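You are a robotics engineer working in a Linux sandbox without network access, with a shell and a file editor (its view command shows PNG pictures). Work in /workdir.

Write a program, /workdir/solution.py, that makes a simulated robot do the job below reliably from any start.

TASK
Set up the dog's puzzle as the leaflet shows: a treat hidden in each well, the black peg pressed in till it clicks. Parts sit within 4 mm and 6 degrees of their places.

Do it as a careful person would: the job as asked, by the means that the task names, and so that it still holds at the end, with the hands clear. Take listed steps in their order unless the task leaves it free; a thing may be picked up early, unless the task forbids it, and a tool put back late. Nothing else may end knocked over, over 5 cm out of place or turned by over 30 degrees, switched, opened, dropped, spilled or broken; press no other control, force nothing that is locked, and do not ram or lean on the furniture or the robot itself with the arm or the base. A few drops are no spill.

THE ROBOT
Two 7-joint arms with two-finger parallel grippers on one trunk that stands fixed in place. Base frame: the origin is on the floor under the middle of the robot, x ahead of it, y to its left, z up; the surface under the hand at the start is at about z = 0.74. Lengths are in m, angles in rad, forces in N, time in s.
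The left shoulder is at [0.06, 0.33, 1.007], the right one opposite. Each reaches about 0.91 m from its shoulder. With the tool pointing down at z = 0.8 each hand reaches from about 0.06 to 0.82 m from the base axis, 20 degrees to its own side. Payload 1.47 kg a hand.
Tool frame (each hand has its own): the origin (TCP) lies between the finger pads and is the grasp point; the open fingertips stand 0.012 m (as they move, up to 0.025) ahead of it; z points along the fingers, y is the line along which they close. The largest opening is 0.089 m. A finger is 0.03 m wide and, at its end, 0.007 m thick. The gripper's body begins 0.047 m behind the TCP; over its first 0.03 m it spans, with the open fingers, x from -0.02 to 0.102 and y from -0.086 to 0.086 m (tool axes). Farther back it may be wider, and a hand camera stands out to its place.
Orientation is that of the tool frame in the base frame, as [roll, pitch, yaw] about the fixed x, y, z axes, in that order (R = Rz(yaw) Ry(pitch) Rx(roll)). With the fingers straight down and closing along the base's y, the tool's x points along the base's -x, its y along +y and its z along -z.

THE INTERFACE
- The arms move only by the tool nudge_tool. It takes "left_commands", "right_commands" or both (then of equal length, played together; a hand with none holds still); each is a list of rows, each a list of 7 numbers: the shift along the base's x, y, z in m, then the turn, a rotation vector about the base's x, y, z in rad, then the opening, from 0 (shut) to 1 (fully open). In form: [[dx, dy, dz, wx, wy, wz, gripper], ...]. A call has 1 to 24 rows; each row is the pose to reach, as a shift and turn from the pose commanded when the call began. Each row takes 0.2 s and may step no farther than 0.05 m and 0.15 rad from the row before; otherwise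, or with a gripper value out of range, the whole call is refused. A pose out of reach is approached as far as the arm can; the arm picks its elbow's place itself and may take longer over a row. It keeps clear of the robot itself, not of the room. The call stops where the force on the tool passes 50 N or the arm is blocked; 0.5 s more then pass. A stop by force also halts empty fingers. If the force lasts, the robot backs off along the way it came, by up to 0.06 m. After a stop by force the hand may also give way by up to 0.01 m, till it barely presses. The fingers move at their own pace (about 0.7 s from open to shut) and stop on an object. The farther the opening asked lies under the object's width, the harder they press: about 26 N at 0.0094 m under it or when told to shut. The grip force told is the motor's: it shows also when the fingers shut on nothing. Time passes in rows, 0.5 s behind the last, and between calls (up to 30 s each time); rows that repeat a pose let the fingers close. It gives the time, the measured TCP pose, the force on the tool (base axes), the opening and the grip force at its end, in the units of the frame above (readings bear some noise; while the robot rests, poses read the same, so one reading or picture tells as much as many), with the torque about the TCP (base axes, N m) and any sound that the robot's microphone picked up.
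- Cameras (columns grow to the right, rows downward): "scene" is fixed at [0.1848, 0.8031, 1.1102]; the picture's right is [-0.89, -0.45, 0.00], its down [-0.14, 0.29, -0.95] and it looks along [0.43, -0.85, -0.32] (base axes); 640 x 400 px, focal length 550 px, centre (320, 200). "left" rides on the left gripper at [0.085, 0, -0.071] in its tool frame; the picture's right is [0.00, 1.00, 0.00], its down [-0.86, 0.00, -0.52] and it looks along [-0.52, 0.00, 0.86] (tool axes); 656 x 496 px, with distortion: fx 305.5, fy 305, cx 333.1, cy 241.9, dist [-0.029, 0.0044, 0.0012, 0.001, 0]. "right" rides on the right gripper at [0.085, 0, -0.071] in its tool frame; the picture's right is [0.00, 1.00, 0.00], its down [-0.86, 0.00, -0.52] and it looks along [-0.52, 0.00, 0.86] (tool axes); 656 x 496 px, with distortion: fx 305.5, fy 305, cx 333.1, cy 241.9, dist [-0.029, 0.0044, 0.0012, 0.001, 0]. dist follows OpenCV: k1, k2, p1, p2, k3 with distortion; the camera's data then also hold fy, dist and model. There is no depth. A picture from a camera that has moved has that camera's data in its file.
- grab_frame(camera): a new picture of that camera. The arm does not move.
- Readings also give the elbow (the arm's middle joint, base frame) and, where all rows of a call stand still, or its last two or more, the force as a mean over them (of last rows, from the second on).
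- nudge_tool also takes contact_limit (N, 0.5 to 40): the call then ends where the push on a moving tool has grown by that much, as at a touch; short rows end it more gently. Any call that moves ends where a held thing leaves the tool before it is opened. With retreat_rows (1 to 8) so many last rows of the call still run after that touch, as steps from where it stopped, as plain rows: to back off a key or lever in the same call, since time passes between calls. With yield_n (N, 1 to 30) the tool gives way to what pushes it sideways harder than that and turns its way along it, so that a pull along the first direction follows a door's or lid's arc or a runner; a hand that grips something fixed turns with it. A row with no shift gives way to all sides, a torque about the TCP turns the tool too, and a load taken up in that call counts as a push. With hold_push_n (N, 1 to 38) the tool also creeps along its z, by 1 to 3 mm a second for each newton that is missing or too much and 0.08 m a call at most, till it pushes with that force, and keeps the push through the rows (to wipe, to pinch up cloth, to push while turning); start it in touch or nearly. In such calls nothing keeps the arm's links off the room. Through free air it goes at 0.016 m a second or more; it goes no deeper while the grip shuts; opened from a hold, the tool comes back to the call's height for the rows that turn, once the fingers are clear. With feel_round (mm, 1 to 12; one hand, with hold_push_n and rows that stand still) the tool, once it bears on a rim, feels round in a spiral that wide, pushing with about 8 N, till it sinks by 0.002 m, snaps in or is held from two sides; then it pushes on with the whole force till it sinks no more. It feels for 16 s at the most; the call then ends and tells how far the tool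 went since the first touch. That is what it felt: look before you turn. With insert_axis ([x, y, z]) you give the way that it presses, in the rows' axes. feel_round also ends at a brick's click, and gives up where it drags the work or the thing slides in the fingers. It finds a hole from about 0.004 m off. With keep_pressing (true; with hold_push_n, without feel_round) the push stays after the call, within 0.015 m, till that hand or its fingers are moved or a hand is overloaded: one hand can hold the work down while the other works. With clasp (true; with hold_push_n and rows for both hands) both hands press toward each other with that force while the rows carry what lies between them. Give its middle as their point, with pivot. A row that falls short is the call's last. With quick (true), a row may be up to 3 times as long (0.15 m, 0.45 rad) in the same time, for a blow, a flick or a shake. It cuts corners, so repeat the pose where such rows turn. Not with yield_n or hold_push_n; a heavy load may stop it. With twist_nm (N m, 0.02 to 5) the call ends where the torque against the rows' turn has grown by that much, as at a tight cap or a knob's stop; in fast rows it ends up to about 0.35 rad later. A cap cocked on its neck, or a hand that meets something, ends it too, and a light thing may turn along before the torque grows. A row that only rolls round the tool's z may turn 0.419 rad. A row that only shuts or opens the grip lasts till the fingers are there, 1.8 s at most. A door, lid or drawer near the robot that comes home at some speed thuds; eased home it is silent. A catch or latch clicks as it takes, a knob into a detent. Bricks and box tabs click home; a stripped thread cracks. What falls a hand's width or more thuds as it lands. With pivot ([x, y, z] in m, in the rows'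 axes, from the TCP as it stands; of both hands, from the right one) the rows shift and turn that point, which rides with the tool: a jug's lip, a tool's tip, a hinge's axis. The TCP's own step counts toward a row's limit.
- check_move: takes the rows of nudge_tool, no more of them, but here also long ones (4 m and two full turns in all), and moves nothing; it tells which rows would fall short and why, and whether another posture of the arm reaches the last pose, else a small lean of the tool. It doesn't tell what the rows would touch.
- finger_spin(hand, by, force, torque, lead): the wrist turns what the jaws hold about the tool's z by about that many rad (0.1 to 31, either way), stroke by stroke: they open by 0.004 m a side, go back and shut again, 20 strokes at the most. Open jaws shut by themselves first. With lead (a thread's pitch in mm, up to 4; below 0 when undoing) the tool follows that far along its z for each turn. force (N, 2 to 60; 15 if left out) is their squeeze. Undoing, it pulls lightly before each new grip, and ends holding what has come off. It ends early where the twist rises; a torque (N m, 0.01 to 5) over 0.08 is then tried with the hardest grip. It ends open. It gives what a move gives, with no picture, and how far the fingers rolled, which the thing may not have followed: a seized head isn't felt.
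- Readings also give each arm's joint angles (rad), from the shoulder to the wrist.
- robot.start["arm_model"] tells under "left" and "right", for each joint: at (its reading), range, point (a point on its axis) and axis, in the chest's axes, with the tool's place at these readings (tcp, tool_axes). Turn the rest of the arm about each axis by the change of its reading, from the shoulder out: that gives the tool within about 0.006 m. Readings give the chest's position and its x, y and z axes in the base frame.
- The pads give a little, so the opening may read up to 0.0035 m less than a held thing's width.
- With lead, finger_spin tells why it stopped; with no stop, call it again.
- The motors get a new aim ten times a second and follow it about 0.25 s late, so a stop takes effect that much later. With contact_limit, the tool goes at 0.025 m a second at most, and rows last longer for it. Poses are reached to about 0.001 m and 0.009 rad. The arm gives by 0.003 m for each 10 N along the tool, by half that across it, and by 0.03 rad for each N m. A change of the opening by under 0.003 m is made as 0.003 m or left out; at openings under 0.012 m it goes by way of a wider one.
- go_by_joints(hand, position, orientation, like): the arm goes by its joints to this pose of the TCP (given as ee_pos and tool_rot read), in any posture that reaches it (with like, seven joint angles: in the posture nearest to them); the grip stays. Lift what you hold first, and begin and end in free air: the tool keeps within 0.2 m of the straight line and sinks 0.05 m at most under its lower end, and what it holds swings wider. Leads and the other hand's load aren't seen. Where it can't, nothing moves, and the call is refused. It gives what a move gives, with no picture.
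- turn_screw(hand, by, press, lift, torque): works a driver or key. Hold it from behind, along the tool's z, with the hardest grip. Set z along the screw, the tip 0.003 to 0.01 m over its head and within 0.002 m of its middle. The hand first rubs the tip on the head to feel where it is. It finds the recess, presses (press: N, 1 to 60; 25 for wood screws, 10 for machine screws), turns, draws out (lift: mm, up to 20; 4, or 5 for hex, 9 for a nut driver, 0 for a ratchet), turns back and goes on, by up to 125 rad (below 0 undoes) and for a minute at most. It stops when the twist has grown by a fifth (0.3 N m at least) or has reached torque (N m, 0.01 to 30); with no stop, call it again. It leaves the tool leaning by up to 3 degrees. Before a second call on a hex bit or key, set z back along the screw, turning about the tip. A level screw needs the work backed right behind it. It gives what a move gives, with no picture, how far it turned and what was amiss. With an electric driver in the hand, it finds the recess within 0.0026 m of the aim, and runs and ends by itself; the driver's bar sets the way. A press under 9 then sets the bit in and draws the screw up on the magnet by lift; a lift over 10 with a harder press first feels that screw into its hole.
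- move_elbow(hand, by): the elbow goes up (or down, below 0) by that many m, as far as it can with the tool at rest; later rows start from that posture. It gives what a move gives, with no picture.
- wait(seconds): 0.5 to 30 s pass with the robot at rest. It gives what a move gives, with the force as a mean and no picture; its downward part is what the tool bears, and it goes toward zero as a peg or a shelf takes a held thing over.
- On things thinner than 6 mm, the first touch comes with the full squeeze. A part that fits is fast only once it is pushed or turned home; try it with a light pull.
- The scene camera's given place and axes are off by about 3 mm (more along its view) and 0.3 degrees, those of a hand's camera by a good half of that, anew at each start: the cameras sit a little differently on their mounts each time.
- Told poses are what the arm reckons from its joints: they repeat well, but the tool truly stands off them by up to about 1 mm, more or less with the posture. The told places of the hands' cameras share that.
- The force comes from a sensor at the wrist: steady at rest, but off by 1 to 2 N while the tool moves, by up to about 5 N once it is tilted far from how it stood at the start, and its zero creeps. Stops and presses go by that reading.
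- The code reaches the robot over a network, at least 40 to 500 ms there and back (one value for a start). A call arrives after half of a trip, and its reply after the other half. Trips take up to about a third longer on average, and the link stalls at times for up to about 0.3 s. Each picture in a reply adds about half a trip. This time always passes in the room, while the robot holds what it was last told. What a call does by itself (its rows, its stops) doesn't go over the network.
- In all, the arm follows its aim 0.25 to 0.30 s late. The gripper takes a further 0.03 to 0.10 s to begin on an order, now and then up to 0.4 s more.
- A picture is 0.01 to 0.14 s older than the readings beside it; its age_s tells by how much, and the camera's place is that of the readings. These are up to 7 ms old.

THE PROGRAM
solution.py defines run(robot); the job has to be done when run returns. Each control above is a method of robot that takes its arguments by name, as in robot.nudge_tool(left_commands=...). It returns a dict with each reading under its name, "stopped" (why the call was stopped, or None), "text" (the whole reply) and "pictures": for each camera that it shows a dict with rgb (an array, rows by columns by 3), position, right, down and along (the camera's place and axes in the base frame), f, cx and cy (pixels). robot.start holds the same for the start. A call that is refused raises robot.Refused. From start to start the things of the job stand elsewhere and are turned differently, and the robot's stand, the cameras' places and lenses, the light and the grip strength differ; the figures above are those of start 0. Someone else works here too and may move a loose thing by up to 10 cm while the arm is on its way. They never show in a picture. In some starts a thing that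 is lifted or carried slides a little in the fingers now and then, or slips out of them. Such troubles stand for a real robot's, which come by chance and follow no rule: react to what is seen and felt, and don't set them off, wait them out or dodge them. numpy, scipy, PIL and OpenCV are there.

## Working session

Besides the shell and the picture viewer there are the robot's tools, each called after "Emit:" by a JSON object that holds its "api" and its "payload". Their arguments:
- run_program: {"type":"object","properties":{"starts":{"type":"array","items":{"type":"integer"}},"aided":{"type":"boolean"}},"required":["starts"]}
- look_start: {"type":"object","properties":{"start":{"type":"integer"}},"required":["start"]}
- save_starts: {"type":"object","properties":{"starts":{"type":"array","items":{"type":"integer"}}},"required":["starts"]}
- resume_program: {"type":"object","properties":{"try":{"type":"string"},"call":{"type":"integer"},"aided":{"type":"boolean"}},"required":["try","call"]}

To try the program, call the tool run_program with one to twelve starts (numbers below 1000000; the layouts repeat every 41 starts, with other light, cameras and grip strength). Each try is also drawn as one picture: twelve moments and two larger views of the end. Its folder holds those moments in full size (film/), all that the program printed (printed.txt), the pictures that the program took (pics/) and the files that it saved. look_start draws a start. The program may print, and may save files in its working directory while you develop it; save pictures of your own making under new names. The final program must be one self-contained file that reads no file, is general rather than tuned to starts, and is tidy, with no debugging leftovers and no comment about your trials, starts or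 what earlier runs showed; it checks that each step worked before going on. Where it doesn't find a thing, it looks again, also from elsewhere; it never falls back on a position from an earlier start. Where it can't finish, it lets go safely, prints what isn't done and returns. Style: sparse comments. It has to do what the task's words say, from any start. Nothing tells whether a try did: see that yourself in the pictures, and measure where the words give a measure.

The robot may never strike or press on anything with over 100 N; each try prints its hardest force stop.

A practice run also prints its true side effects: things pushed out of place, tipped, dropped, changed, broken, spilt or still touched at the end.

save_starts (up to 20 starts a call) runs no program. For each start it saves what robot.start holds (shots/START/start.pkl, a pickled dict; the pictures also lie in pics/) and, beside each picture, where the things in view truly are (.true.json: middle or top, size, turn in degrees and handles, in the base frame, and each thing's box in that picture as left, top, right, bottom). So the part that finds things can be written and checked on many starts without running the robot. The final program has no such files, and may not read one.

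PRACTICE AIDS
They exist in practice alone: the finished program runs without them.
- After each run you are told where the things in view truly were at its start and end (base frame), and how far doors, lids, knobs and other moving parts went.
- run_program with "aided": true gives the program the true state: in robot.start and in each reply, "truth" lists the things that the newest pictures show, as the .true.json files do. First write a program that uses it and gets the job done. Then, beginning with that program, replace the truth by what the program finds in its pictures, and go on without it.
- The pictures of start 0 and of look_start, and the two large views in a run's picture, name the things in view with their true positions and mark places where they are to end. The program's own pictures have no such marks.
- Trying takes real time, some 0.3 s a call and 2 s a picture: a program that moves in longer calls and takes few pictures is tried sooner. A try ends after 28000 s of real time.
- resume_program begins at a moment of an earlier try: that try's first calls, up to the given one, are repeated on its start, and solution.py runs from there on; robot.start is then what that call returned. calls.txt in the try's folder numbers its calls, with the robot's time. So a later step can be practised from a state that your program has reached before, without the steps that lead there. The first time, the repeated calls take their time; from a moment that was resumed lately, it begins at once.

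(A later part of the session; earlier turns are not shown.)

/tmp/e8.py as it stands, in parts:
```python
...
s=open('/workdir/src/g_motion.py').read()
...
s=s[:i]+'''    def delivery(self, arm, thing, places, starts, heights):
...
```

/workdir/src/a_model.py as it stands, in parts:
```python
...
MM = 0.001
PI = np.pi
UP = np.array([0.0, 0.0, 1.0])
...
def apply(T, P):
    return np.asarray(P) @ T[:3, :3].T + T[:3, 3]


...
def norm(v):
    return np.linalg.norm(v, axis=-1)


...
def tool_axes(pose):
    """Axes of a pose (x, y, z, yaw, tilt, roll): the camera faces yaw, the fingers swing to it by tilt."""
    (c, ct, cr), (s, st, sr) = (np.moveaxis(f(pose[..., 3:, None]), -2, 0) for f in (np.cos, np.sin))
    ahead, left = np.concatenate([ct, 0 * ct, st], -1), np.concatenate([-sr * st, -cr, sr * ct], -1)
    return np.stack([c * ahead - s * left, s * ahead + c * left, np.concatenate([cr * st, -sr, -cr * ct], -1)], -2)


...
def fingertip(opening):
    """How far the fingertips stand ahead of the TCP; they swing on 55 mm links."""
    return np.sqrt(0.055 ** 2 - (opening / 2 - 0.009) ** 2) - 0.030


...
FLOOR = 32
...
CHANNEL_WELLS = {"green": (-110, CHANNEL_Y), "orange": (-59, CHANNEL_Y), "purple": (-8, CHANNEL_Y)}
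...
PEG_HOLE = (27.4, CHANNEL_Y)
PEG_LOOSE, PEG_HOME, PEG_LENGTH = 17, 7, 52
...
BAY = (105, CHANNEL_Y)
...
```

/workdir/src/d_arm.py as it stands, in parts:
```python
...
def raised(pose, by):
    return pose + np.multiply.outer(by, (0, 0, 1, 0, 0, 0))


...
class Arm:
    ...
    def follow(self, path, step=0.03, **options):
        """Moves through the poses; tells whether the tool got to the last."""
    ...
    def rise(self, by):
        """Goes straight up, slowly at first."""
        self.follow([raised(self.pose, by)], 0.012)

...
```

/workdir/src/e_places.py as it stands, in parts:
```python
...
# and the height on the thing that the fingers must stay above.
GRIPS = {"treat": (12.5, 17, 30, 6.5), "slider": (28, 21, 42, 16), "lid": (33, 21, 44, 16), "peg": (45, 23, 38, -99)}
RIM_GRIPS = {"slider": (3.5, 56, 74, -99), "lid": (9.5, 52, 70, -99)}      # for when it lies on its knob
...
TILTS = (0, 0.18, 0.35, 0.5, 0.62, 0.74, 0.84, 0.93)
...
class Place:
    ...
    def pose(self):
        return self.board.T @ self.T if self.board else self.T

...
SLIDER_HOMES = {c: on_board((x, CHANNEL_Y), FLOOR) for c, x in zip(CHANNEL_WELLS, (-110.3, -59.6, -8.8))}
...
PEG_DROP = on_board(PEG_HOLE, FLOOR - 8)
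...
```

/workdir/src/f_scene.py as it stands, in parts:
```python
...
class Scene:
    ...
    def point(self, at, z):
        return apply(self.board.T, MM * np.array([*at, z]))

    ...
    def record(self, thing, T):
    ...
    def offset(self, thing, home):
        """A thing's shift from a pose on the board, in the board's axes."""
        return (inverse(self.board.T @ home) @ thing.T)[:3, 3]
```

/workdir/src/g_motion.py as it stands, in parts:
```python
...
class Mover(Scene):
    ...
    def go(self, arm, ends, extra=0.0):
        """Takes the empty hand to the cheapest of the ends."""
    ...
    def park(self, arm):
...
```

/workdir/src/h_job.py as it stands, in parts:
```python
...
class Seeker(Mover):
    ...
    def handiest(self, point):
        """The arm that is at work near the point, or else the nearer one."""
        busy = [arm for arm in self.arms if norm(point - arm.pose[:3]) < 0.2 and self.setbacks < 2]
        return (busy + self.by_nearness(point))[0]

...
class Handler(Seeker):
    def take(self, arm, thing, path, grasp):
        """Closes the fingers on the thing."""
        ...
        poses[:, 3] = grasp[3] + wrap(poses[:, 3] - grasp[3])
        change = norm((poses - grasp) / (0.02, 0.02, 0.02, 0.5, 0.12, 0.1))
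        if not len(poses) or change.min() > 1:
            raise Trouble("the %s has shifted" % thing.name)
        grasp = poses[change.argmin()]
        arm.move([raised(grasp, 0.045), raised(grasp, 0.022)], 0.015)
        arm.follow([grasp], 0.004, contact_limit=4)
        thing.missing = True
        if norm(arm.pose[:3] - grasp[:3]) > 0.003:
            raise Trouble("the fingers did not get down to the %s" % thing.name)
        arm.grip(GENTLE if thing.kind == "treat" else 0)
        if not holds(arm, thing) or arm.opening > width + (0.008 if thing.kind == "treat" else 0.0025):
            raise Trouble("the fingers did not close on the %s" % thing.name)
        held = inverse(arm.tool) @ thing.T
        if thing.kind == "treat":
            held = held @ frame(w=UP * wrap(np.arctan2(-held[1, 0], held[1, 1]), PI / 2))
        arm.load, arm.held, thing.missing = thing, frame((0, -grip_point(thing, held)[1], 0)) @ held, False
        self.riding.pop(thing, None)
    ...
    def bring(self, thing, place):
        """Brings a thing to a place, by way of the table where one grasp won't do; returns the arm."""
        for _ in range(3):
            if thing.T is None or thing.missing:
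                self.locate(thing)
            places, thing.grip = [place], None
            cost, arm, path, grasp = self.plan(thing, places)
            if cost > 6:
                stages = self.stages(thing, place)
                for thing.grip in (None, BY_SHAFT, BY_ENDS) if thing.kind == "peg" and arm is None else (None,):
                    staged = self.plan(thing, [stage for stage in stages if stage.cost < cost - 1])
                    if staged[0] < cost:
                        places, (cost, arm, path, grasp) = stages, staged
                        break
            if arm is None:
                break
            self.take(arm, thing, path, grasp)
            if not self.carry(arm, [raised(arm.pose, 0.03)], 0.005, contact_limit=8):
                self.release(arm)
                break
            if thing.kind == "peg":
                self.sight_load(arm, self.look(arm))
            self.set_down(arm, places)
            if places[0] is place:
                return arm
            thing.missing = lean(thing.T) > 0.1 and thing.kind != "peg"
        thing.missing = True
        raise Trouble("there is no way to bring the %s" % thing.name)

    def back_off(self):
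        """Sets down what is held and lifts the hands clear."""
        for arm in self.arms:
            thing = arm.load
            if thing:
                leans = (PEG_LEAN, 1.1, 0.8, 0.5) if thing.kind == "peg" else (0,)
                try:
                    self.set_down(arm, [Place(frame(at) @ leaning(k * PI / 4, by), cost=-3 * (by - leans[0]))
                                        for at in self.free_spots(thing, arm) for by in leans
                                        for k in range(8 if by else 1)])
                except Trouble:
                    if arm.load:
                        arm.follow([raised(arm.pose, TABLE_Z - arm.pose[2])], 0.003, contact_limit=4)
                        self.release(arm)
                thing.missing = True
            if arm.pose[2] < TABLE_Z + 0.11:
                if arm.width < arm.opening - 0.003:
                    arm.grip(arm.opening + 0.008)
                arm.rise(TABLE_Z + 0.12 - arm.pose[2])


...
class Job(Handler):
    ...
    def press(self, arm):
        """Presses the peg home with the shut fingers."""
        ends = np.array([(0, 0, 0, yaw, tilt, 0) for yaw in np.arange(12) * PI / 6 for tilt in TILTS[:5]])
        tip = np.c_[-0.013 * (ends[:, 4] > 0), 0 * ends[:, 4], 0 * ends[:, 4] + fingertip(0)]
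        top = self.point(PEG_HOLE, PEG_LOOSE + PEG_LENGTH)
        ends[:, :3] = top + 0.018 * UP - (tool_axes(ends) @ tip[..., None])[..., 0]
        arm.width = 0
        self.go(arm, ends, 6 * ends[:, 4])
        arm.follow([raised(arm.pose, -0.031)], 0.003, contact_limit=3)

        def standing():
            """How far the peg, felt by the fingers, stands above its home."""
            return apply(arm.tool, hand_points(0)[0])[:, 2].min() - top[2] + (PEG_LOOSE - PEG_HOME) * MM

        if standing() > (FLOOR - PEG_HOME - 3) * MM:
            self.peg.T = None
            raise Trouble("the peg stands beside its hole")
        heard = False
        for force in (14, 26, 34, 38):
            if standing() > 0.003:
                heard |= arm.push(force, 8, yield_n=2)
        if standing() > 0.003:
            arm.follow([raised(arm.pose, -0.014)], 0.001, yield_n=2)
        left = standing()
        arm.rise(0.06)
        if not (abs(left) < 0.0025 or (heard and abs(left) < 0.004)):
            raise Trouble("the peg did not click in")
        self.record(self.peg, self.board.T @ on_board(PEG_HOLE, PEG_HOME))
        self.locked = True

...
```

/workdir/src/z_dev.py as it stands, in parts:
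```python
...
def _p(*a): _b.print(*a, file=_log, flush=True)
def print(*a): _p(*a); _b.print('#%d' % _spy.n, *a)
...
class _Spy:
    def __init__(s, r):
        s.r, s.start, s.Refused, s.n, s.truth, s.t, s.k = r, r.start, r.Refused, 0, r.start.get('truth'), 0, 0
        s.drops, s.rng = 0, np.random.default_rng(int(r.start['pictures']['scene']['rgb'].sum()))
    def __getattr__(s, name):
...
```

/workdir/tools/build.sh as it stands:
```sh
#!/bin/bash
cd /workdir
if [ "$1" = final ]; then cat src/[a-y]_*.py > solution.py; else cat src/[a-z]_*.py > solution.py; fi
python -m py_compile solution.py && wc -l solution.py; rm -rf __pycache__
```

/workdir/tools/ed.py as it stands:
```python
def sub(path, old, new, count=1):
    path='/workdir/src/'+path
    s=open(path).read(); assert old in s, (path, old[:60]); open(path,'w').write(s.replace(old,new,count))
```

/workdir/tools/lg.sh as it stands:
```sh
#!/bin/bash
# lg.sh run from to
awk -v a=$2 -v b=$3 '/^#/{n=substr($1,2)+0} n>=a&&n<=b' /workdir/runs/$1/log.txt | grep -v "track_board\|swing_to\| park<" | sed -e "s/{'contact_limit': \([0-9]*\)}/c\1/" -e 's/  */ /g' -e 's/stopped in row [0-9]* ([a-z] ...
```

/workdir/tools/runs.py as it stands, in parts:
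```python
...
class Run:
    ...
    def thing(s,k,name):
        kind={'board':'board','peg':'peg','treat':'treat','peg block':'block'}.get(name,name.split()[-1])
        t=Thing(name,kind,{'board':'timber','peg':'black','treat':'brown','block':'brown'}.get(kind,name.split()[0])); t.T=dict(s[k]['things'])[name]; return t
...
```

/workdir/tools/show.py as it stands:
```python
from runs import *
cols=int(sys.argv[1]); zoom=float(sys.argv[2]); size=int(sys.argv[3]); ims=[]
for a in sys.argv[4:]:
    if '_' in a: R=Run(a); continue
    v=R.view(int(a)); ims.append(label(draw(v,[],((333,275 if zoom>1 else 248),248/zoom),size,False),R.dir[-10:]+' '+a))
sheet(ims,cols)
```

View /workdir/view/a.png

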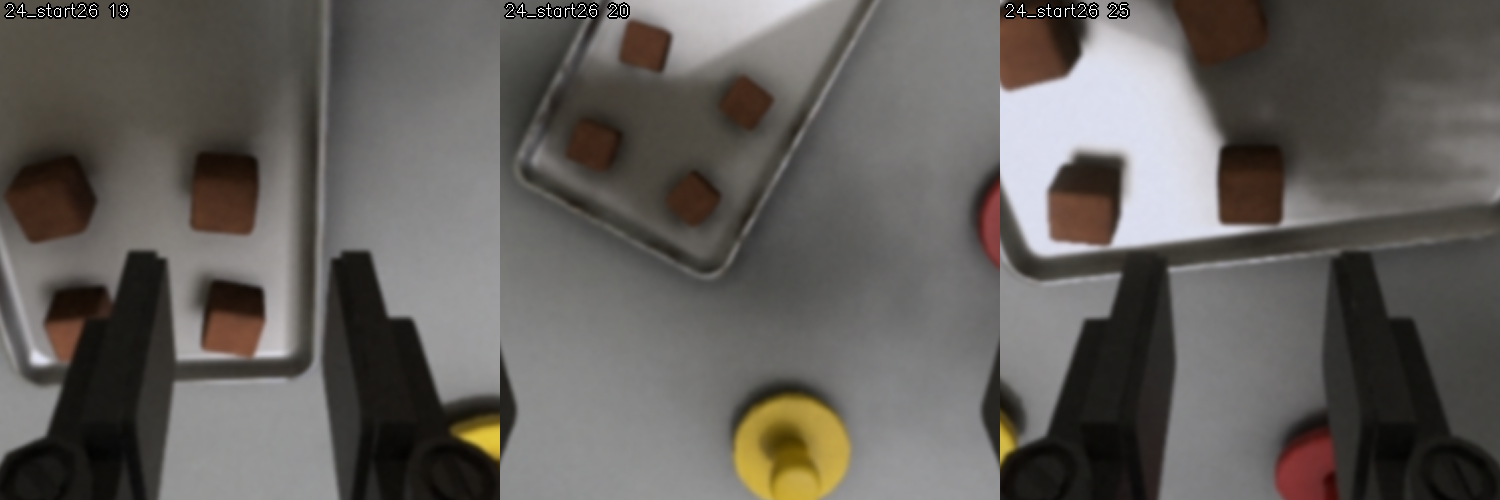

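```bash
cd /workdir/tools; cat > t36.py <<'E'
from runs import *
R=Run(sys.argv[1])
last=None
for k,l in enumerate(R.L,1):
    ts=[t for t in l['truth'] or [] if 'treat' in t['name'] or 'dish' in t['name'] or 'tray' in t['name']]
    if k<int(sys.argv[2]) and ts: print(k,l['chain'][:20],[(t['name'][:6],np.round(np.array(t['centre'])[:2]*1000).astype(int).tolist(),t['yaw']) for t in ts])
print([t for l in R.L for t in l['truth'] or [] if 'treat' in t['name'] and t['name']!='dog treat'][:1])
E
python t36.py 024_start26 27 | cut -c1-260; grep -A16 "  survey" ../runs/024_start26/log.txt | cut -c1-150; ./lg.sh 024_start26 36 56
```

```text
1 view_of<find_board [('dog tr', [706, 270], -111.0), ('dog tr', [701, 225], -104.0), ('dog tr', [696, 180], -97.0), ('dog tr', [751, 265], -90.0), ('dog tr', [747, 220], -83.0), ('dog tr', [742, 175], -76.0)]
2 view_of<calibrate [('dog tr', [706, 270], -111.0), ('dog tr', [701, 225], -104.0), ('dog tr', [696, 180], -97.0), ('dog tr', [751, 265], -90.0), ('dog tr', [747, 220], -83.0), ('dog tr', [742, 175], -76.0), ('treat ', [724, 223], -96.0)]
3 view_of<calibrate [('dog tr', [706, 270], -111.0), ('dog tr', [701, 225], -104.0), ('dog tr', [696, 180], -97.0), ('dog tr', [751, 265], -90.0), ('dog tr', [747, 220], -83.0), ('dog tr', [742, 175], -76.0), ('treat ', [724, 223], -96.0)]
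4 view_of<calibrate [('dog tr', [706, 270], -111.0), ('dog tr', [701, 225], -104.0), ('dog tr', [696, 180], -97.0), ('dog tr', [751, 265], -90.0), ('dog tr', [747, 220], -83.0), ('dog tr', [742, 175], -76.0), ('treat ', [724, 223], -96.0)]
5 view_of<calibrate [('dog tr', [706, 270], -111.0), ('dog tr', [701, 225], -104.0), ('dog tr', [696, 180], -97.0), ('dog tr', [751, 265], -90.0), ('dog tr', [747, 220], -83.0), ('dog tr', [742, 175], -76.0)]
6 view_of<calibrate [('dog tr', [706, 270], -111.0), ('dog tr', [701, 225], -104.0), ('dog tr', [696, 180], -97.0), ('dog tr', [751, 265], -90.0), ('dog tr', [747, 220], -83.0), ('dog tr', [742, 175], -76.0), ('treat ', [724, 223], -96.0)]
7 view_of<calibrate [('dog tr', [706, 270], -111.0), ('dog tr', [701, 225], -104.0), ('dog tr', [696, 180], -97.0), ('dog tr', [751, 265], -90.0), ('dog tr', [747, 220], -83.0), ('dog tr', [742, 175], -76.0)]
8 view_of<calibrate [('dog tr', [706, 270], -111.0), ('dog tr', [701, 225], -104.0), ('dog tr', [696, 180], -97.0), ('dog tr', [751, 265], -90.0), ('dog tr', [747, 220], -83.0), ('dog tr', [742, 175], -76.0), ('treat ', [724, 223], -96.0)]
9 view_of<calibrate [('dog tr', [706, 270], -111.0), ('dog tr', [701, 225], -104.0), ('dog tr', [696, 180], -97.0), ('dog tr', [751, 265], -90.0), ('dog tr', [747, 220], -83.0), ('dog tr', [742, 175], -76.0)]
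10 view_of<survey [('dog tr', [706, 270], -111.0), ('dog tr', [701, 225], -104.0), ('dog tr', [696, 180], -97.0), ('dog tr', [751, 265], -90.0), ('dog tr', [747, 220], -83.0), ('dog tr', [742, 175], -76.0), ('treat ', [724, 223], -96.0)]
11 view_of<survey [('dog tr', [706, 270], -111.0), ('dog tr', [701, 225], -104.0), ('dog tr', [696, 180], -97.0), ('dog tr', [751, 265], -90.0), ('dog tr', [747, 220], -83.0), ('dog tr', [742, 175], -76.0), ('treat ', [724, 223], -96.0)]
12 view_of<survey [('dog tr', [706, 270], -111.0), ('dog tr', [701, 225], -104.0), ('dog tr', [696, 180], -97.0), ('dog tr', [751, 265], -90.0), ('dog tr', [747, 220], -83.0), ('dog tr', [742, 175], -76.0)]
13 take<bring [('dog tr', [706, 270], -111.0), ('dog tr', [701, 225], -104.0), ('dog tr', [696, 180], -97.0), ('dog tr', [751, 265], -90.0), ('dog tr', [747, 220], -83.0), ('dog tr', [742, 175], -76.0), ('treat ', [724, 223], -96.0)]
14 hover<set_down [('dog tr', [706, 270], -111.0), ('dog tr', [701, 225], -104.0), ('dog tr', [577, -161], -163.0), ('dog tr', [751, 265], -90.0), ('dog tr', [747, 220], -83.0), ('dog tr', [742, 175], -76.0)]
15 view_of<check_well [('dog tr', [706, 270], -111.0), ('dog tr', [701, 225], -104.0), ('dog tr', [571, -164], -169.0), ('dog tr', [751, 265], -90.0), ('dog tr', [747, 220], -83.0), ('dog tr', [742, 175], -76.0)]
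16 take<bring [('dog tr', [706, 270], -111.0), ('dog tr', [701, 225], -104.0), ('dog tr', [571, -164], -169.0), ('dog tr', [751, 265], -90.0), ('dog tr', [747, 220], -83.0), ('dog tr', [742, 175], -76.0), ('treat ', [724, 223], -96.0)]
17 hover<set_down [('dog tr', [706, 269], -111.0), ('dog tr', [701, 225], -104.0), ('dog tr', [571, -164], -169.0), ('dog tr', [751, 265], -90.0), ('dog tr', [747, 220], -83.0), ('dog tr', [561, -113], -74.0)]
18 view_of<check_well [('dog tr', [706, 269], -111.0), ('dog tr', [701, 225], -104.0), ('dog tr', [571, -164], -169.0), ('dog tr', [751, 265], -90.0), ('dog tr', [747, 220], -83.0), ('dog tr', [560, -113], -83.0), ('treat ', [724, 222], -96.0)]
19 take<bring [('dog tr', [706, 269], -111.0), ('dog tr', [701, 225], -104.0), ('dog tr', [571, -164], -169.0), ('dog tr', [751, 265], -90.0), ('dog tr', [747, 220], -83.0), ('dog tr', [560, -113], -83.0), ('treat ', [724, 222], -96.0)]
20 view_of<count_treats [('dog tr', [706, 269], -111.0), ('dog tr', [701, 225], -104.0), ('dog tr', [571, -164], -169.0), ('dog tr', [751, 265], -90.0), ('dog tr', [747, 220], -83.0), ('dog tr', [560, -113], -83.0), ('treat ', [724, 222], -96.0)]
21 view_of<examine [('dog tr', [706, 269], -111.0), ('dog tr', [701, 225], -104.0), ('dog tr', [571, -164], -169.0), ('dog tr', [751, 265], -90.0), ('dog tr', [747, 220], -83.0), ('dog tr', [560, -113], -83.0), ('treat ', [724, 222], -96.0)]
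22 view_of<examine [('dog tr', [706, 269], -111.0), ('dog tr', [701, 225], -104.0), ('dog tr', [571, -164], -169.0), ('dog tr', [751, 265], -90.0), ('dog tr', [747, 220], -83.0), ('dog tr', [560, -113], -83.0), ('treat ', [724, 222], -96.0)]
23 view_of<examine [('dog tr', [706, 269], -111.0), ('dog tr', [701, 225], -104.0), ('dog tr', [571, -164], -169.0), ('dog tr', [751, 265], -90.0), ('dog tr', [747, 220], -83.0), ('dog tr', [560, -113], -83.0), ('treat ', [724, 222], -96.0)]
24 view_of<count_treats [('dog tr', [706, 269], -111.0), ('dog tr', [701, 225], -104.0), ('dog tr', [571, -164], -169.0), ('dog tr', [751, 265], -90.0), ('dog tr', [747, 220], -83.0), ('dog tr', [560, -113], -83.0), ('treat ', [724, 222], -96.0)]
25 take<bring [('dog tr', [706, 269], -111.0), ('dog tr', [701, 225], -104.0), ('dog tr', [571, -164], -169.0), ('dog tr', [751, 265], -90.0), ('dog tr', [747, 220], -83.0), ('dog tr', [560, -113], -83.0), ('treat ', [724, 222], -96.0)]
26 hover<set_down [('dog tr', [706, 269], -111.0), ('dog tr', [547, -65], -164.0), ('dog tr', [571, -164], -169.0), ('dog tr', [751, 265], -90.0), ('dog tr', [747, 220], -83.0), ('dog tr', [560, -113], -83.0), ('treat ', [724, 222], -96.0)]
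[{'name': 'treat dish', 'centre': [0.724, 0.223, 0.746], 'size': [0.15, 0.1, 0.012], 'yaw': -96.0, 'tilt': 0, 'foot_top_z': [0.74, 0.752]}]
    survey 0.00 board [590.83 -42.99 762.92] yaw 106.0 lean 0.1 | err [ 1.83  1.01 -0.08] yaw 105.0 tilt 0
      0.00 leaflet [911.84 -10.06 870.5 ] yaw -3.6 lean 0.0 | err [-16.16  -0.06  -2.5 ] yaw -92.0 tilt 0
      0.71 peg block [ 704.52 -322.81  748.71] yaw -0.5 lean 0.0 | err [-2.48  0.19 -0.29] yaw -90.0 tilt 0
      0.96 green slider [ 777.98 -427.99  756.53] yaw 70.6 lean 0.0 | err [-1.02 -0.99 -0.47] yaw 71.0 tilt 0
      0.91 orange slider [ 594.65 -290.45  756.6 ] yaw 148.3 lean 0.0 | err [-0.35 -0.45 -0.4 ] yaw -31.0 tilt 0
      0.97 purple slider [ 482.3  -288.34  756.22] yaw 11.7 lean 0.0 | err [ 0.3  -0.34 -0.78] yaw -169.0 tilt 0
      0.97 blue lid [482.24 194.24 758.95] yaw -0.1 lean 0.0 | err [-1.76 -0.76 -0.05] yaw 77.0 tilt 0
      0.91 yellow lid [621.16 356.31 759.15] yaw -15.8 lean 0.0 | err [-0.84 -1.69  0.15] yaw 120.0 tilt 0
      0.93 red lid [564.87 221.48 758.84] yaw -1.8 lean 0.0 | err [-2.13 -0.52 -0.16] yaw -73.0 tilt 0
      0.80 peg [ 674.58 -264.08  749.71] yaw 31.4 lean 82.5 | err [-1.42 -0.08 -0.29] yaw -148.0 tilt 82
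      0.90 treat [692.44 180.98 751.89] yaw 81.4 lean 0.0 | err [-3.56  0.98 -0.11] yaw -97.0 tilt 0
      0.88 treat [696.54 225.52 751.89] yaw -7.6 lean 0.0 | err [-4.46  0.52 -0.11] yaw -104.0 tilt 0
      0.84 treat [704.31 268.39 751.94] yaw 66.7 lean 0.0 | err [-1.69 -1.61 -0.06] yaw -111.0 tilt 0
      0.86 treat [737.65 176.5  751.9 ] yaw 10.5 lean 0.0 | err [-4.35  1.5  -0.1 ] yaw -76.0 tilt 0
      0.80 treat [745.89 219.2  751.96] yaw 11.8 lean 0.0 | err [-1.11 -0.8  -0.04] yaw -83.0 tilt 0
      0.72 treat [750.46 264.11 751.95] yaw 15.6 lean 0.0 | err [-0.54 -0.89 -0.05] yaw -90.0 tilt 0
    count_treats [] 6
#36 t84 l take<bring [697.2 180.9 797.9] F [-0.3, 0.0, -0.1] op 29.6/0 
#37 t86 l take<bring c4 [696.8 181.7 776.1] F [-0.5, 0.0, 0.2] op 29.6/0 
#38 t87 l grip<take [696.8 181.8 776.1] F [-0.3, -0.2, 0.3] op 16.3/10 
#39 t89 l bring<fill c8 [697.3 182. 806.2] F [-0.5, -0.1, 0.2] op 16.3/10 
#40 t94 l hover<set_down [ 578.2 -160.6 838.1] F [-0.4, -0.1, -0.1] op 16.3/10 
#41 LOOK 14 left hover<set_down
 sight_load (0.86) grip [ 0.48 0. 19.92] axis [-0. -0. -1.] treat [ 578.32 -161.02 813.68] yaw 16.2 lean 0.2 | err [ 1.32 -0.02 -0.32] yaw -163.0 tilt 1
#42 t96 l set_down<bring [ 574.8 -161.8 817.2] F [-0.2, -0.2, 0.0] op 16.3/10 
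#43 t97 l set_down<bring c4 [ 574.4 -161.4 807.2] F [-0.2, -0.2, 0.3] op 16.3/10 
#44 t99 l grip<release [ 574.4 -161.5 807.5] F [-0.3, -0.1, 0.3] op 23.7/0 
#45 t101 l rise<release [ 574.3 -161.3 868.6] F [0.0, 0.1, 0.2] op 23.7/0 
#46 t104 l view_of<check_well [ 539.8 -128. 843.4] F [-0.1, -0.3, 0.2] op 88.8/0 
#47 LOOK 15 left view_of<check_well
 holds_treat True green <1.22>
 count_treats ['green'] 5
 plan left treat cost 1.60 [ 0.74 0.18 0.78 -1.33 0. 0. ]
#48 t107 l take<bring [742.9 177.3 826. ] F [-0.3, 0.0, 0.4] op 30.1/0 
#49 LOOK 16 left take<bring
 sight True [0.84] treat [742.7 176.27 751.78] yaw 14.6 lean 0.0 | err [ 0.7 1.27 -0.22] yaw -76.0 tilt 0
#50 t109 l take<bring [742.7 176.4 798.7] F [-0.5, -0.3, 0.6] op 30.1/0 
#51 t111 l take<bring c4 [743.6 176.2 778.7] F [-1.2, 0.1, 3.7] op 30.1/0 
#52 t112 l grip<take [743.3 176. 778. ] F [-1.1, 0.3, 3.2] op 16.3/11 
#53 t115 l bring<fill c8 [743.4 175.7 807.3] F [-0.4, 0.2, 0.2] op 16.3/11 
#54 t118 l hover<set_down [ 562.8 -113. 840. ] F [-0.5, -0.2, 0.1] op 16.3/11 
#55 LOOK 17 left hover<set_down
 sight_load (0.99) grip [-0.37 -0. 21.72] axis [-0. 0. -1.] treat [ 562.55 -112.65 813.78] yaw 16.1 lean 0.3 | err [ 1.55 0.35 -0.22] yaw -74.0 tilt 0
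#56 t120 l set_down<bring [ 562.1 -112.1 817.8] F [-0.1, -0.2, 0.2] op 16.3/11 
```

```bash
cd /workdir/tools; python - <<'E'
from ed import sub
sub('e_places.py','"treat": (12.5, 17, 30, 6.5)','"treat": (12.5, 17, 27, 6.5)')
sub('h_job.py','''        if norm(arm.pose[:3] - grasp[:3]) > 0.003:
''','''        if norm(arm.pose[:3] - grasp[:3]) > (0.004 if thing.kind == "treat" else 0.003):    # on the dish's rim
''')
sub('h_job.py','''            if arm is None:
                break
            self.take(''','''            if arm is None:
                if thing is self.peg and thing in self.riding and abs(self.offset(thing, PEG_DROP)[1]) < 0.025:
                    self.draw_out(thing)
                break
            self.take(''')
sub('h_job.py','''    def back_off(self):
''','''    def touch(self, arm, top):
        """Lays the shut fingers on a point."""
        ends = np.array([(0, 0, 0, yaw, tilt, 0) for yaw in np.arange(12) * PI / 6 for tilt in TILTS[:5]])
        tip = np.c_[-0.013 * (ends[:, 4] > 0), 0 * ends[:, 4], 0 * ends[:, 4] + fingertip(0)]
        ends[:, :3] = top + 0.018 * UP - (tool_axes(ends) @ tip[..., None])[..., 0]
        self.park(arm.other)
        arm.width = 0
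        self.go(arm, ends, 6 * ends[:, 4])
        return arm.follow([raised(arm.pose, -0.031)], 0.003, contact_limit=3)

    def draw_out(self, peg):
        """Draws a peg that lies between the channel's lips to the bay, where there is room for the fingers."""
        arm, way = self.handiest(peg.centre), self.board.T[:3, 0]
        height, width = MM * np.array(GRIPS["peg"][:2])
        self.touch(arm, apply(peg.T, height * UP) + width / 2 * UP)
        way = way * (way @ (self.point(BAY, FLOOR) - peg.centre))
        arm.follow([arm.pose + np.r_[way, 0, 0, 0]], 0.004, hold_push_n=3, insert_axis=[0, 0, -1])
        arm.aim = arm.tool
        arm.rise(0.06)

    def back_off(self):
''')
sub('h_job.py','''        return arm.follow([raised(arm.pose, -0.031)], 0.003, contact_limit=3)
''','''        arm.follow([raised(arm.pose, -0.031)], 0.003, contact_limit=3)
''')
sub('h_job.py','''        ends = np.array([(0, 0, 0, yaw, tilt, 0) for yaw in np.arange(12) * PI / 6 for tilt in TILTS[:5]])
        tip = np.c_[-0.013 * (ends[:, 4] > 0), 0 * ends[:, 4], 0 * ends[:, 4] + fingertip(0)]
        top = self.point(PEG_HOLE, PEG_LOOSE + PEG_LENGTH)
        ends[:, :3] = top + 0.018 * UP - (tool_axes(ends) @ tip[..., None])[..., 0]
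        arm.width = 0
        self.go(arm, ends, 6 * ends[:, 4])
        arm.follow([raised(arm.pose, -0.031)], 0.003, contact_limit=3)
''','''        top = self.point(PEG_HOLE, PEG_LOOSE + PEG_LENGTH)
        self.touch(arm, top)
''')
E
cat sim.py | head -70; cat t32.py
```

```text
"""Kinematic dry run of the whole job with perfect perception."""
import os; os.environ['OMP_NUM_THREADS']=os.environ['OPENBLAS_NUM_THREADS']='1'
import vis
from vis import *
from plantest import world, truth, warp
import pickle,time,io,contextlib
cv2.setNumThreads(1)
class Stub:
    def __init__(s,arm): s.T=arm.tool@NOM; s.tool=arm.tool; s.told=s.T
    def remount(s,m): pass
    def without(s,*a): return s
class Bot:
    Refused=RuntimeError
    def __init__(s,st): s.start=st; s.state={k:v for k,v in st.items() if k.startswith(('left','right'))}; s.n=0; s.bad=[]; s.t=0; s.H=None; s.last=np.zeros(3); s.berth={False:(999,''),True:(999,'')}
    def put(s,a,q,T):
        s.state[a.side+'_joint angles']=q.tolist(); s.state[a.side+'_ee_pos']=T[:3,3].tolist(); s.state[a.side+'_tool_rot']=Rotation.from_matrix(T[:3,:3]).as_euler('xyz').tolist()
    def nudge_tool(s,**k):
        side='left' if 'left_commands' in k else 'right'; a=getattr(s.job,side); q=a.q[None]; s.n+=1; stopped=None
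        for r in k[side+'_commands']:
            T=frame(a.aim[:3,3]+r[:3]); T[:3,:3]=frame(w=r[3:6])[:3,:3]@a.aim[:3,:3]; s.t+=.2
            pose=np.r_[T[:3,3],heading(T[:3,1])+PI/2,np.arctan2(T[2,0],-T[2,2]),-np.arcsin(T[2,1])]
            q=a.solve(q,pose[None],3)
            if s.H is None: s.H=Heights([s.job.leaflet])
            P=np.vstack([*hand_points(s.state[side+'_opening'])]+([apply(a.held,a.load.points)] if a.load else []))
            b=float(s.H.berth(apply(T,P))); flat=norm(T[:2,3]-s.last[:2])>.008; s.last=T[:3,3]
            s.berth[flat]=min(s.berth[flat],(round(b*1000),a.load.kind if a.load else ''))
            if (q[0]<a.range[:,0]).any() or (q[0]>a.range[:,1]).any() or norm(a.kinematics(q)[0][0]-T[:3,3])>.004:
                s.bad.append((s.n,side,q[0].round(2))); q=np.clip(q,*a.range.T)
        s.put(a,q[0],T); w=r[6]*a.widest; s.t+=1
        was=s.state[side+'_opening']
        near=[t for t in s.job.things() if t.kind in GRIPS and norm(grip_point(t)-T[:3,3])<.03]
        if a.load: w=max(w,was)
        elif near and was>.025: w=max(w,GRIPS[near[0].kind][1]*MM)
        s.state[side+'_opening']=w
        return dict(s.state,stopped=stopped,heard='snap')
    def go_by_joints(s,hand,position,orientation,like):
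        a=getattr(s.job,hand); T=frame(position); T[:3,:3]=Rotation.from_euler('xyz',orientation).as_matrix()
        pose=np.r_[T[:3,3],heading(T[:3,1])+PI/2,np.arctan2(T[2,0],-T[2,2]),-np.arcsin(T[2,1])]
        s.put(a,a.solve(np.array(like)[None],pose[None],8)[0],T); s.t+=2; return dict(s.state,stopped=None)
def scatter(J,rng):
    J.board.T=frame((rng.uniform(.44,.63),rng.uniform(-.18,.03),.74),UP*rng.uniform(-PI,PI))
    J.leaflet.T=frame((rng.uniform(.83,.88),rng.uniform(-.1,0),.74))
    J.block.T=frame((.707,-.323,.74)); taken=[(J.block.T[:2,3],.036)]
    def free(p,r):
        b=abs(apply(inverse(J.board.T),np.r_[p,.74])[:2])-(.15,.095)
        return norm(np.maximum(b,0))>r+.02 and all(norm(p-c)>r+s+.015 for c,s in taken) and not (p[0]>J.leaflet.T[0,3]-r-.03 and abs(p[1]-J.leaflet.T[1,3])<.21+r+.02)
    def draw(lo,hi,r):
        while True:
            p=rng.uniform(lo,hi)
            if free(p,r): taken.append((p,r)); return p
    D=frame((*draw((.62,.15),(.74,.31),.08),.744),UP*rng.uniform(-2,-1.3))
    for t,(x,y) in zip(J.treats,[(x,y) for x in (-.045,0,.045) for y in (-.023,.023)]): t.T=D@frame((x,y,0),UP*rng.uniform(-.4,.4))
    for t in J.lids.values(): t.T=frame((*draw((.40,.05),(.93,.5),.028),.74))
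    for t in J.sliders.values(): t.T=frame((*draw((.38,-.5),(.87,-.08),.038),.74),UP*rng.uniform(-PI,PI))
    J.peg.T=frame((*draw((.42,-.5),(.81,0),.03),.74))@resting(J.peg,leaning(rng.uniform(-PI,PI),PEG_LEAN))
class Dry(Job):
    def look(s,arm): return Stub(arm)
    def track_board(s,v): return True
    seek_board=track_board
    def note(s,v,but=None): pass
    def sight(s,t,v,spread=None):
        s.record(t,t.T)
        if t not in s.asked and t not in s.riding and s.rng.random()<s.chance: s.asked.add(t); t.missing=True; return False
        return True
    def sight_load(s,a,v): pass
    def holds_treat(s,v,c): return any(norm(t.centre[:2]-s.point(WELLS[c],0)[:2])<.01 for t in s.treats)
    def lid_shows(s,v,l): return norm((s.true if l.T is None else l.T)[:2,3]-s.point(ROUND_WELLS[l.colour],0)[:2])<.01
    def count_treats(s):
        for t in s.treats: t.missing=False
    def locate(s,t):
"""plans for a peg lying close to other things"""
from sim import *
def one(seed):
    keep=vis.glimpses,vis.spot_leaflet; J=dry(seed); vis.glimpses,vis.spot_leaflet=keep; rng=np.random.default_rng(seed)
    for a in J.arms:
        warp(a,np.array([.36,.46*np.sign(a.shoulder[1]),1,0,0,0])); a.parked_q=a.q
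    for c,s in J.sliders.items(): J.record(s,J.board.T@SLIDER_HOMES[c])
    t=J.peg; place=Place(PEG_DROP,J.board); H=J.heights(t)
    while True:
        p=np.array([rng.uniform(.4,.8),rng.uniform(-.45,.1),.74])
        T=frame(p)@resting(t,leaning(rng.uniform(-PI,PI),PEG_LEAN))
        P=apply(T,t.points)
        if H.under(P).max()<.7401 and H.under(P[72:],True).max()>.745 and H.berth(P)>.03: break
    t.T=T; t0=time.process_time()
    c,arm,path,g=J.plan(t,[place]); out='direct %.1f'%c
    if c>6:
        st=J.stages(t,place); c2,arm,path,g=J.plan(t,st); out+=' staged %.1f'%c2
        for t.grip in (BY_SHAFT,BY_ENDS):
          if arm is None:
           if 1:
            out+=' |%d'%t.grip[1]; c2,arm,path,g=J.plan(t,st); out+=' %.1f'%c2
            if arm:
                q=arm.rehearse(arm.q,path[None],H,.07,np.zeros((1,1,3)))[1]; held=inverse(tool_frame(g))@T
                w=J.delivery(arm,t,st,[(0,path[-1],q[0],held)],H)
                E=tool_frame(w[3][-1])@held
                out+=' err %s axis %.2f'%((E[:3,3]-w[2].T[:3,3])*1000,E[:3,2]@w[2].T[:3,2])
    return '%d %s %s cpu %.0f'%(seed,t.centre,out,time.process_time()-t0)
if __name__=='__main__':
    from multiprocessing import Pool
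    for o in Pool(2).imap(one,eval(sys.argv[1])): print(o,flush=True)
```

```bash
cd /workdir; ls shots | tr '\n' ' '; cat >> src/z_dev.py <<'E'
_RESUME = True
if _RESUME:
    _init, _ainit, _survey = Seeker.__init__, Arm.__init__, Job.survey
    def _ai(s, robot, side):
        _ainit(s, robot, side); s.widest = 0.0888
    def _si(s, robot):
        _p('keys', list(robot.start), list(robot.start.get('pictures', {})))
        robot.start = dict(robot.start)
        robot.start['pictures'] = {c: robot.r.grab_frame(camera=c)['pictures'][c] for c in ('left', 'right')}
        _init(s, robot)
        for a in s.arms: a.grey = None
    def _sv(s):
        _survey(s)
        s.filled |= set(CHANNEL_WELLS)
        for c, t in s.sliders.items(): s.record(t, s.board.T @ SLIDER_HOMES[c])
        s.peg.T = s.board.T @ PEG_DROP; s.peg.missing = True
    Arm.__init__, Seeker.__init__, Job.survey = _ai, _si, _sv
E
sed -i "s/np.random.default_rng(int(r.start\['pictures'\]\['scene'\]\['rgb'\].sum()))/np.random.default_rng(int(sum(p['rgb'].sum() for p in r.start.get('pictures', {}).values())))/" src/z_dev.py; tools/build.sh
```

```text
0 1 10 11 12 13 14 15 16 17 18 19 2 3 4 5 6 7 8 9 1902 solution.py
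```

Emit:
{"api": "resume_program", "payload": {"try": "023_start20", "call": 202, "aided": true}}

```text
start 20: the program ran to its end; ended at 1304 s after 465 calls; force stops 0; side effects: none; picture: runs/025_start20/film.png
truly, at the start (base frame, m): puzzle board middle [0.598, -0.054, 0.763], turned -97.0 degrees; dog treat middle [0.761, 0.287, 0.752], turned -129.0 degrees; dog treat middle [0.743, 0.246, 0.752], turned -122.0 degrees; dog treat middle [0.725, 0.205, 0.752], turned -115.0 degrees; dog treat middle [0.804, 0.269, 0.752], turned -108.0 degrees; dog treat middle [0.785, 0.227, 0.752], turned -101.0 degrees; dog treat middle [0.767, 0.186, 0.752], turned -94.0 degrees; blue lid middle [0.507, 0.181, 0.759], turned 121.0 degrees; red lid middle [0.607, 0.285, 0.759], turned -42.0 degrees; yellow lid middle [0.517, 0.398, 0.759], turned 143.0 degrees; orange slider middle [0.727, -0.502, 0.757], turned -19.0 degrees; purple slider middle [0.487, -0.394, 0.757], turned -54.0 degrees; green slider middle [0.637, -0.431, 0.757], turned -53.0 degrees; locking peg middle [0.748, -0.276, 0.75], turned -74.0 degrees; cup lid middle [0.597, 0.807, 0.747], turned -90.0 degrees
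truly, at the end (base frame, m): puzzle board middle [0.599, -0.053, 0.763], turned -97.0 degrees; dog treat middle [0.761, 0.287, 0.752], turned -129.0 degrees; dog treat middle [0.804, 0.269, 0.752], turned -108.0 degrees; dog treat middle [0.785, 0.227, 0.752], turned -101.0 degrees; blue lid middle [0.507, 0.181, 0.759], turned 121.0 degrees; red lid middle [0.607, 0.285, 0.759], turned -42.0 degrees; yellow lid middle [0.517, 0.398, 0.759], turned 143.0 degrees; orange slider middle [0.651, 0.002, 0.789], turned 83.0 degrees; purple slider middle [0.645, -0.047, 0.789], turned -97.0 degrees; green slider middle [0.658, 0.052, 0.789], turned -97.0 degrees; locking peg middle [0.639, -0.116, 0.798], turned 35.0 degrees
#54 Trying again: there is no way to bring the peg
#123 Trying again: the peg was not found
#173 Trying again: the peg was not found
#226 Trying again: the peg was not found
#287 Trying again: the peg was not found
#345 Trying again: the peg was not found
#397 Trying again: the peg was not found
#462 Trying again: the peg was not found
#462 Stopped: too many setbacks
#463 Not done: peg, treats in the ringed wells, blue lid, yellow lid, red lid
#463 real 1615 cpu 145
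```

```bash
cd /workdir; head -1 runs/025_start20/log.txt | cut -c1-100; tools/lg.sh 025_start20 40 90 200
```

```text
keys ['stopped', 'text', 'time', 'left_ee_pos', 'left_tool_rot', 'left_force', 'left_torque', 'left_
#40 LOOK 16 right view_of<survey
 survey 0.00 board [597.49 -52.45 762.93] yaw -97.4 lean 0.0 | err [-1.51 0.55 -0.07] yaw -97.0 tilt 0
 0.00 leaflet [ 889.82 -154.92 870.5 ] yaw 4.8 lean 0.0
 0.82 peg block [ 705.73 -322.97 748.1 ] yaw 0.9 lean 0.0 | err [-1.27 0.03 -0.9 ] yaw -90.0 tilt 0
 0.98 blue lid [506.45 180.82 759.06] yaw -1.1 lean 0.0 | err [-0.55 -0.18 0.06] yaw 121.0 tilt 0
 0.96 yellow lid [516.66 397.97 758.9 ] yaw -2.5 lean 0.0 | err [-0.34 -0.03 -0.1 ] yaw 143.0 tilt 0
 0.96 red lid [606.89 285.69 758.92] yaw -0.6 lean 0.0 | err [-0.11 0.69 -0.08] yaw -42.0 tilt 0
 0.49 peg [850.88 23.85 749.92] yaw -27.3 lean 82.5 | err [205.88 105.85 -36.08] yaw -4.0 tilt 96
 0.73 treat [760.79 287.59 751.94] yaw 50.2 lean 0.0 | err [-0.21 0.59 -0.06] yaw -129.0 tilt 0
 0.71 treat [784.7 227.75 751.97] yaw -10.1 lean 0.0 | err [-0.3 0.75 -0.03] yaw -101.0 tilt 0
 0.66 treat [802.91 268.97 751.95] yaw -16.5 lean 0.0 | err [-1.09 -0.03 -0.05] yaw -108.0 tilt 0
#41 t482 r view_of<peg_in_hole [590.2 -80.3 860.6] F [-0.1, 0.3, -0.1] op 88.8/0 
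#42 LOOK 17 right view_of<peg_in_hole
 peg_in_hole False [0.00] peg [638.62 -85.39 789.92] yaw -97.4 lean 0.0 | err [-6.38 -3.39 3.92] yaw -4.0 tilt 96
#43 t484 r view_of<locate [591.8 -80.7 901.7] F [-0.2, 0.4, -0.2] op 88.8/0 
#44 LOOK 18 right view_of<locate
#45 t486 r view_of<examine [ 654.1 -112.6 893.7] F [-0.4, 0.4, 0.0] op 88.8/0 
#46 LOOK 19 right view_of<examine
#47 t490 r view_of<examine [ 595.6 -112.3 884.8] F [-0.4, 0.2, -0.4] op 88.8/0 
#48 LOOK 20 right view_of<examine
#49 t494 r view_of<examine [637. -71. 894.3] F [-0.3, 0.1, -0.3] op 88.8/0 
#50 LOOK 21 right view_of<examine
 examine True [0.52] peg [643.39 -80.99 785.52] yaw 174.3 lean 96.5 | err [-1.61 1.01 -0.48] yaw -4.0 tilt 96
 plan None peg cost inf None
 stages [4.16 4.16 4.56 4.62 4.75 4.78 5.34 5.71 5.92 5.92 inf inf]
 plan None peg cost inf None
 plan None peg cost inf None
 plan None peg cost inf None
#51 t504 r touch<draw_out [640.2 -99.9 837. ] F [-0.2, 0.0, 0.0] op 0.0/23 
#52 t506 r touch<draw_out c3 [ 640.5 -100.1 820.3] F [-0.4, 0.1, 0.5] op 0.0/23 {'stopped': 'the force on the tool changed by as much as was asked'} [ 0.12 0.71 0.34 1.5 -0.27 0.98 -1.04]
#53 t511 r draw_out<bring {'hold_push_n': 3, 'insert_axis': [0, 0, -1]} [ 629.9 -182. 799.7] F [-0.2, 0.4, -0.1] op 0.0/23 
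#54 t513 r rise<draw_out [ 629.5 -181.9 859.6] F [-0.4, -0.1, -0.5] op 0.0/23 
Trying again: there is no way to bring the peg
#55 t515 r view_of<peg_in_hole [ 630.3 -132.4 860.6] F [-0.2, -0.1, -0.2] op 88.8/0 [-0.23 0.52 0.53 1.82 0.17 0.71 -1.3 ]
#57 LOOK 22 right view_of<peg_in_hole
 peg_in_hole False [0.02] peg [643.11 -81.04 785.45] yaw 174.3 lean 96.6 | err [ 4.11 34.96 -12.55] yaw 35.0 tilt 180
#58 t518 r view_of<locate [ 635.6 -127.3 900.5] F [0.0, 0.4, 0.1] op 88.8/0 
#59 LOOK 23 right view_of<locate
#60 t520 r view_of<locate [ 614.4 -117.1 1021.5] F [-0.1, 0.2, -0.1] op 88.8/0 
#61 LOOK 24 right view_of<locate
#63 t527 l view_of<locate [ 406. 232.1 1001.1] F [-0.9, 0.8, 0.1] op 88.8/0 
#64 LOOK 25 left view_of<locate
#65 t530 l view_of<locate [ 735. 226.6 1000.8] F [-1.0, 0.7, 0.2] op 88.8/0 
#66 LOOK 26 left view_of<locate
#67 t533 l view_of<examine [827.2 70.5 826.6] F [-1.7, 1.0, -0.6] op 88.8/0 
#68 LOOK 27 left view_of<examine
#69 t536 l view_of<examine [827.4 70.8 825.5] F [-1.8, 1.2, -0.6] op 88.8/0 
#70 LOOK 28 left view_of<examine
#71 t537 l view_of<examine [827.2 70.7 827.2] F [-1.8, 0.8, 0.0] op 88.8/0 
#72 LOOK 29 left view_of<examine
 examine False [0.01] None
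#74 t548 r view_of<examine [ 707.2 -123.2 861.5] F [-0.4, 0.1, 0.2] op 88.8/0 
#75 LOOK 30 right view_of<examine
#76 t551 r view_of<examine [ 649. -120.8 853.6] F [-0.6, 0.3, -0.3] op 88.8/0 
#77 LOOK 31 right view_of<examine
#78 t555 r view_of<examine [692. -81.8 862.4] F [-0.5, 0.1, -0.3] op 88.8/0 
#79 LOOK 32 right view_of<examine
 examine False [0.00] None
#80 t561 r view_of<locate [ 734.6 -302. 1001. ] F [-0.6, -0.1, -0.2] op 88.8/0 
#81 LOOK 33 right view_of<locate
#82 t564 r view_of<examine [ 680.1 -132.9 893.3] F [-0.2, -0.2, -0.1] op 88.8/0 
#83 LOOK 34 right view_of<examine
#84 t568 r view_of<examine [ 621.8 -130.5 886.2] F [-0.2, -0.4, -0.2] op 88.8/0 
#85 LOOK 35 right view_of<examine
#86 t572 r view_of<examine [665.1 -90.4 894.1] F [-0.5, 0.1, -0.2] op 88.8/0 
#87 LOOK 36 right view_of<examine
 examine False [0.25] None
#88 t579 r view_of<examine [ 606.3 -232.1 861.1] F [-0.2, -0.4, -0.1] op 88.8/0 
#89 LOOK 37 right view_of<examine
#90 t583 r view_of<examine [ 569. -216.4 861. ] F [-0.2, -0.1, -0.2] op 88.8/0 
```

```bash
cd /workdir/tools; python show.py 4 1.3 400 025_start20 19 20 21 22 23 34 35 36
```

```text
(no output)
```

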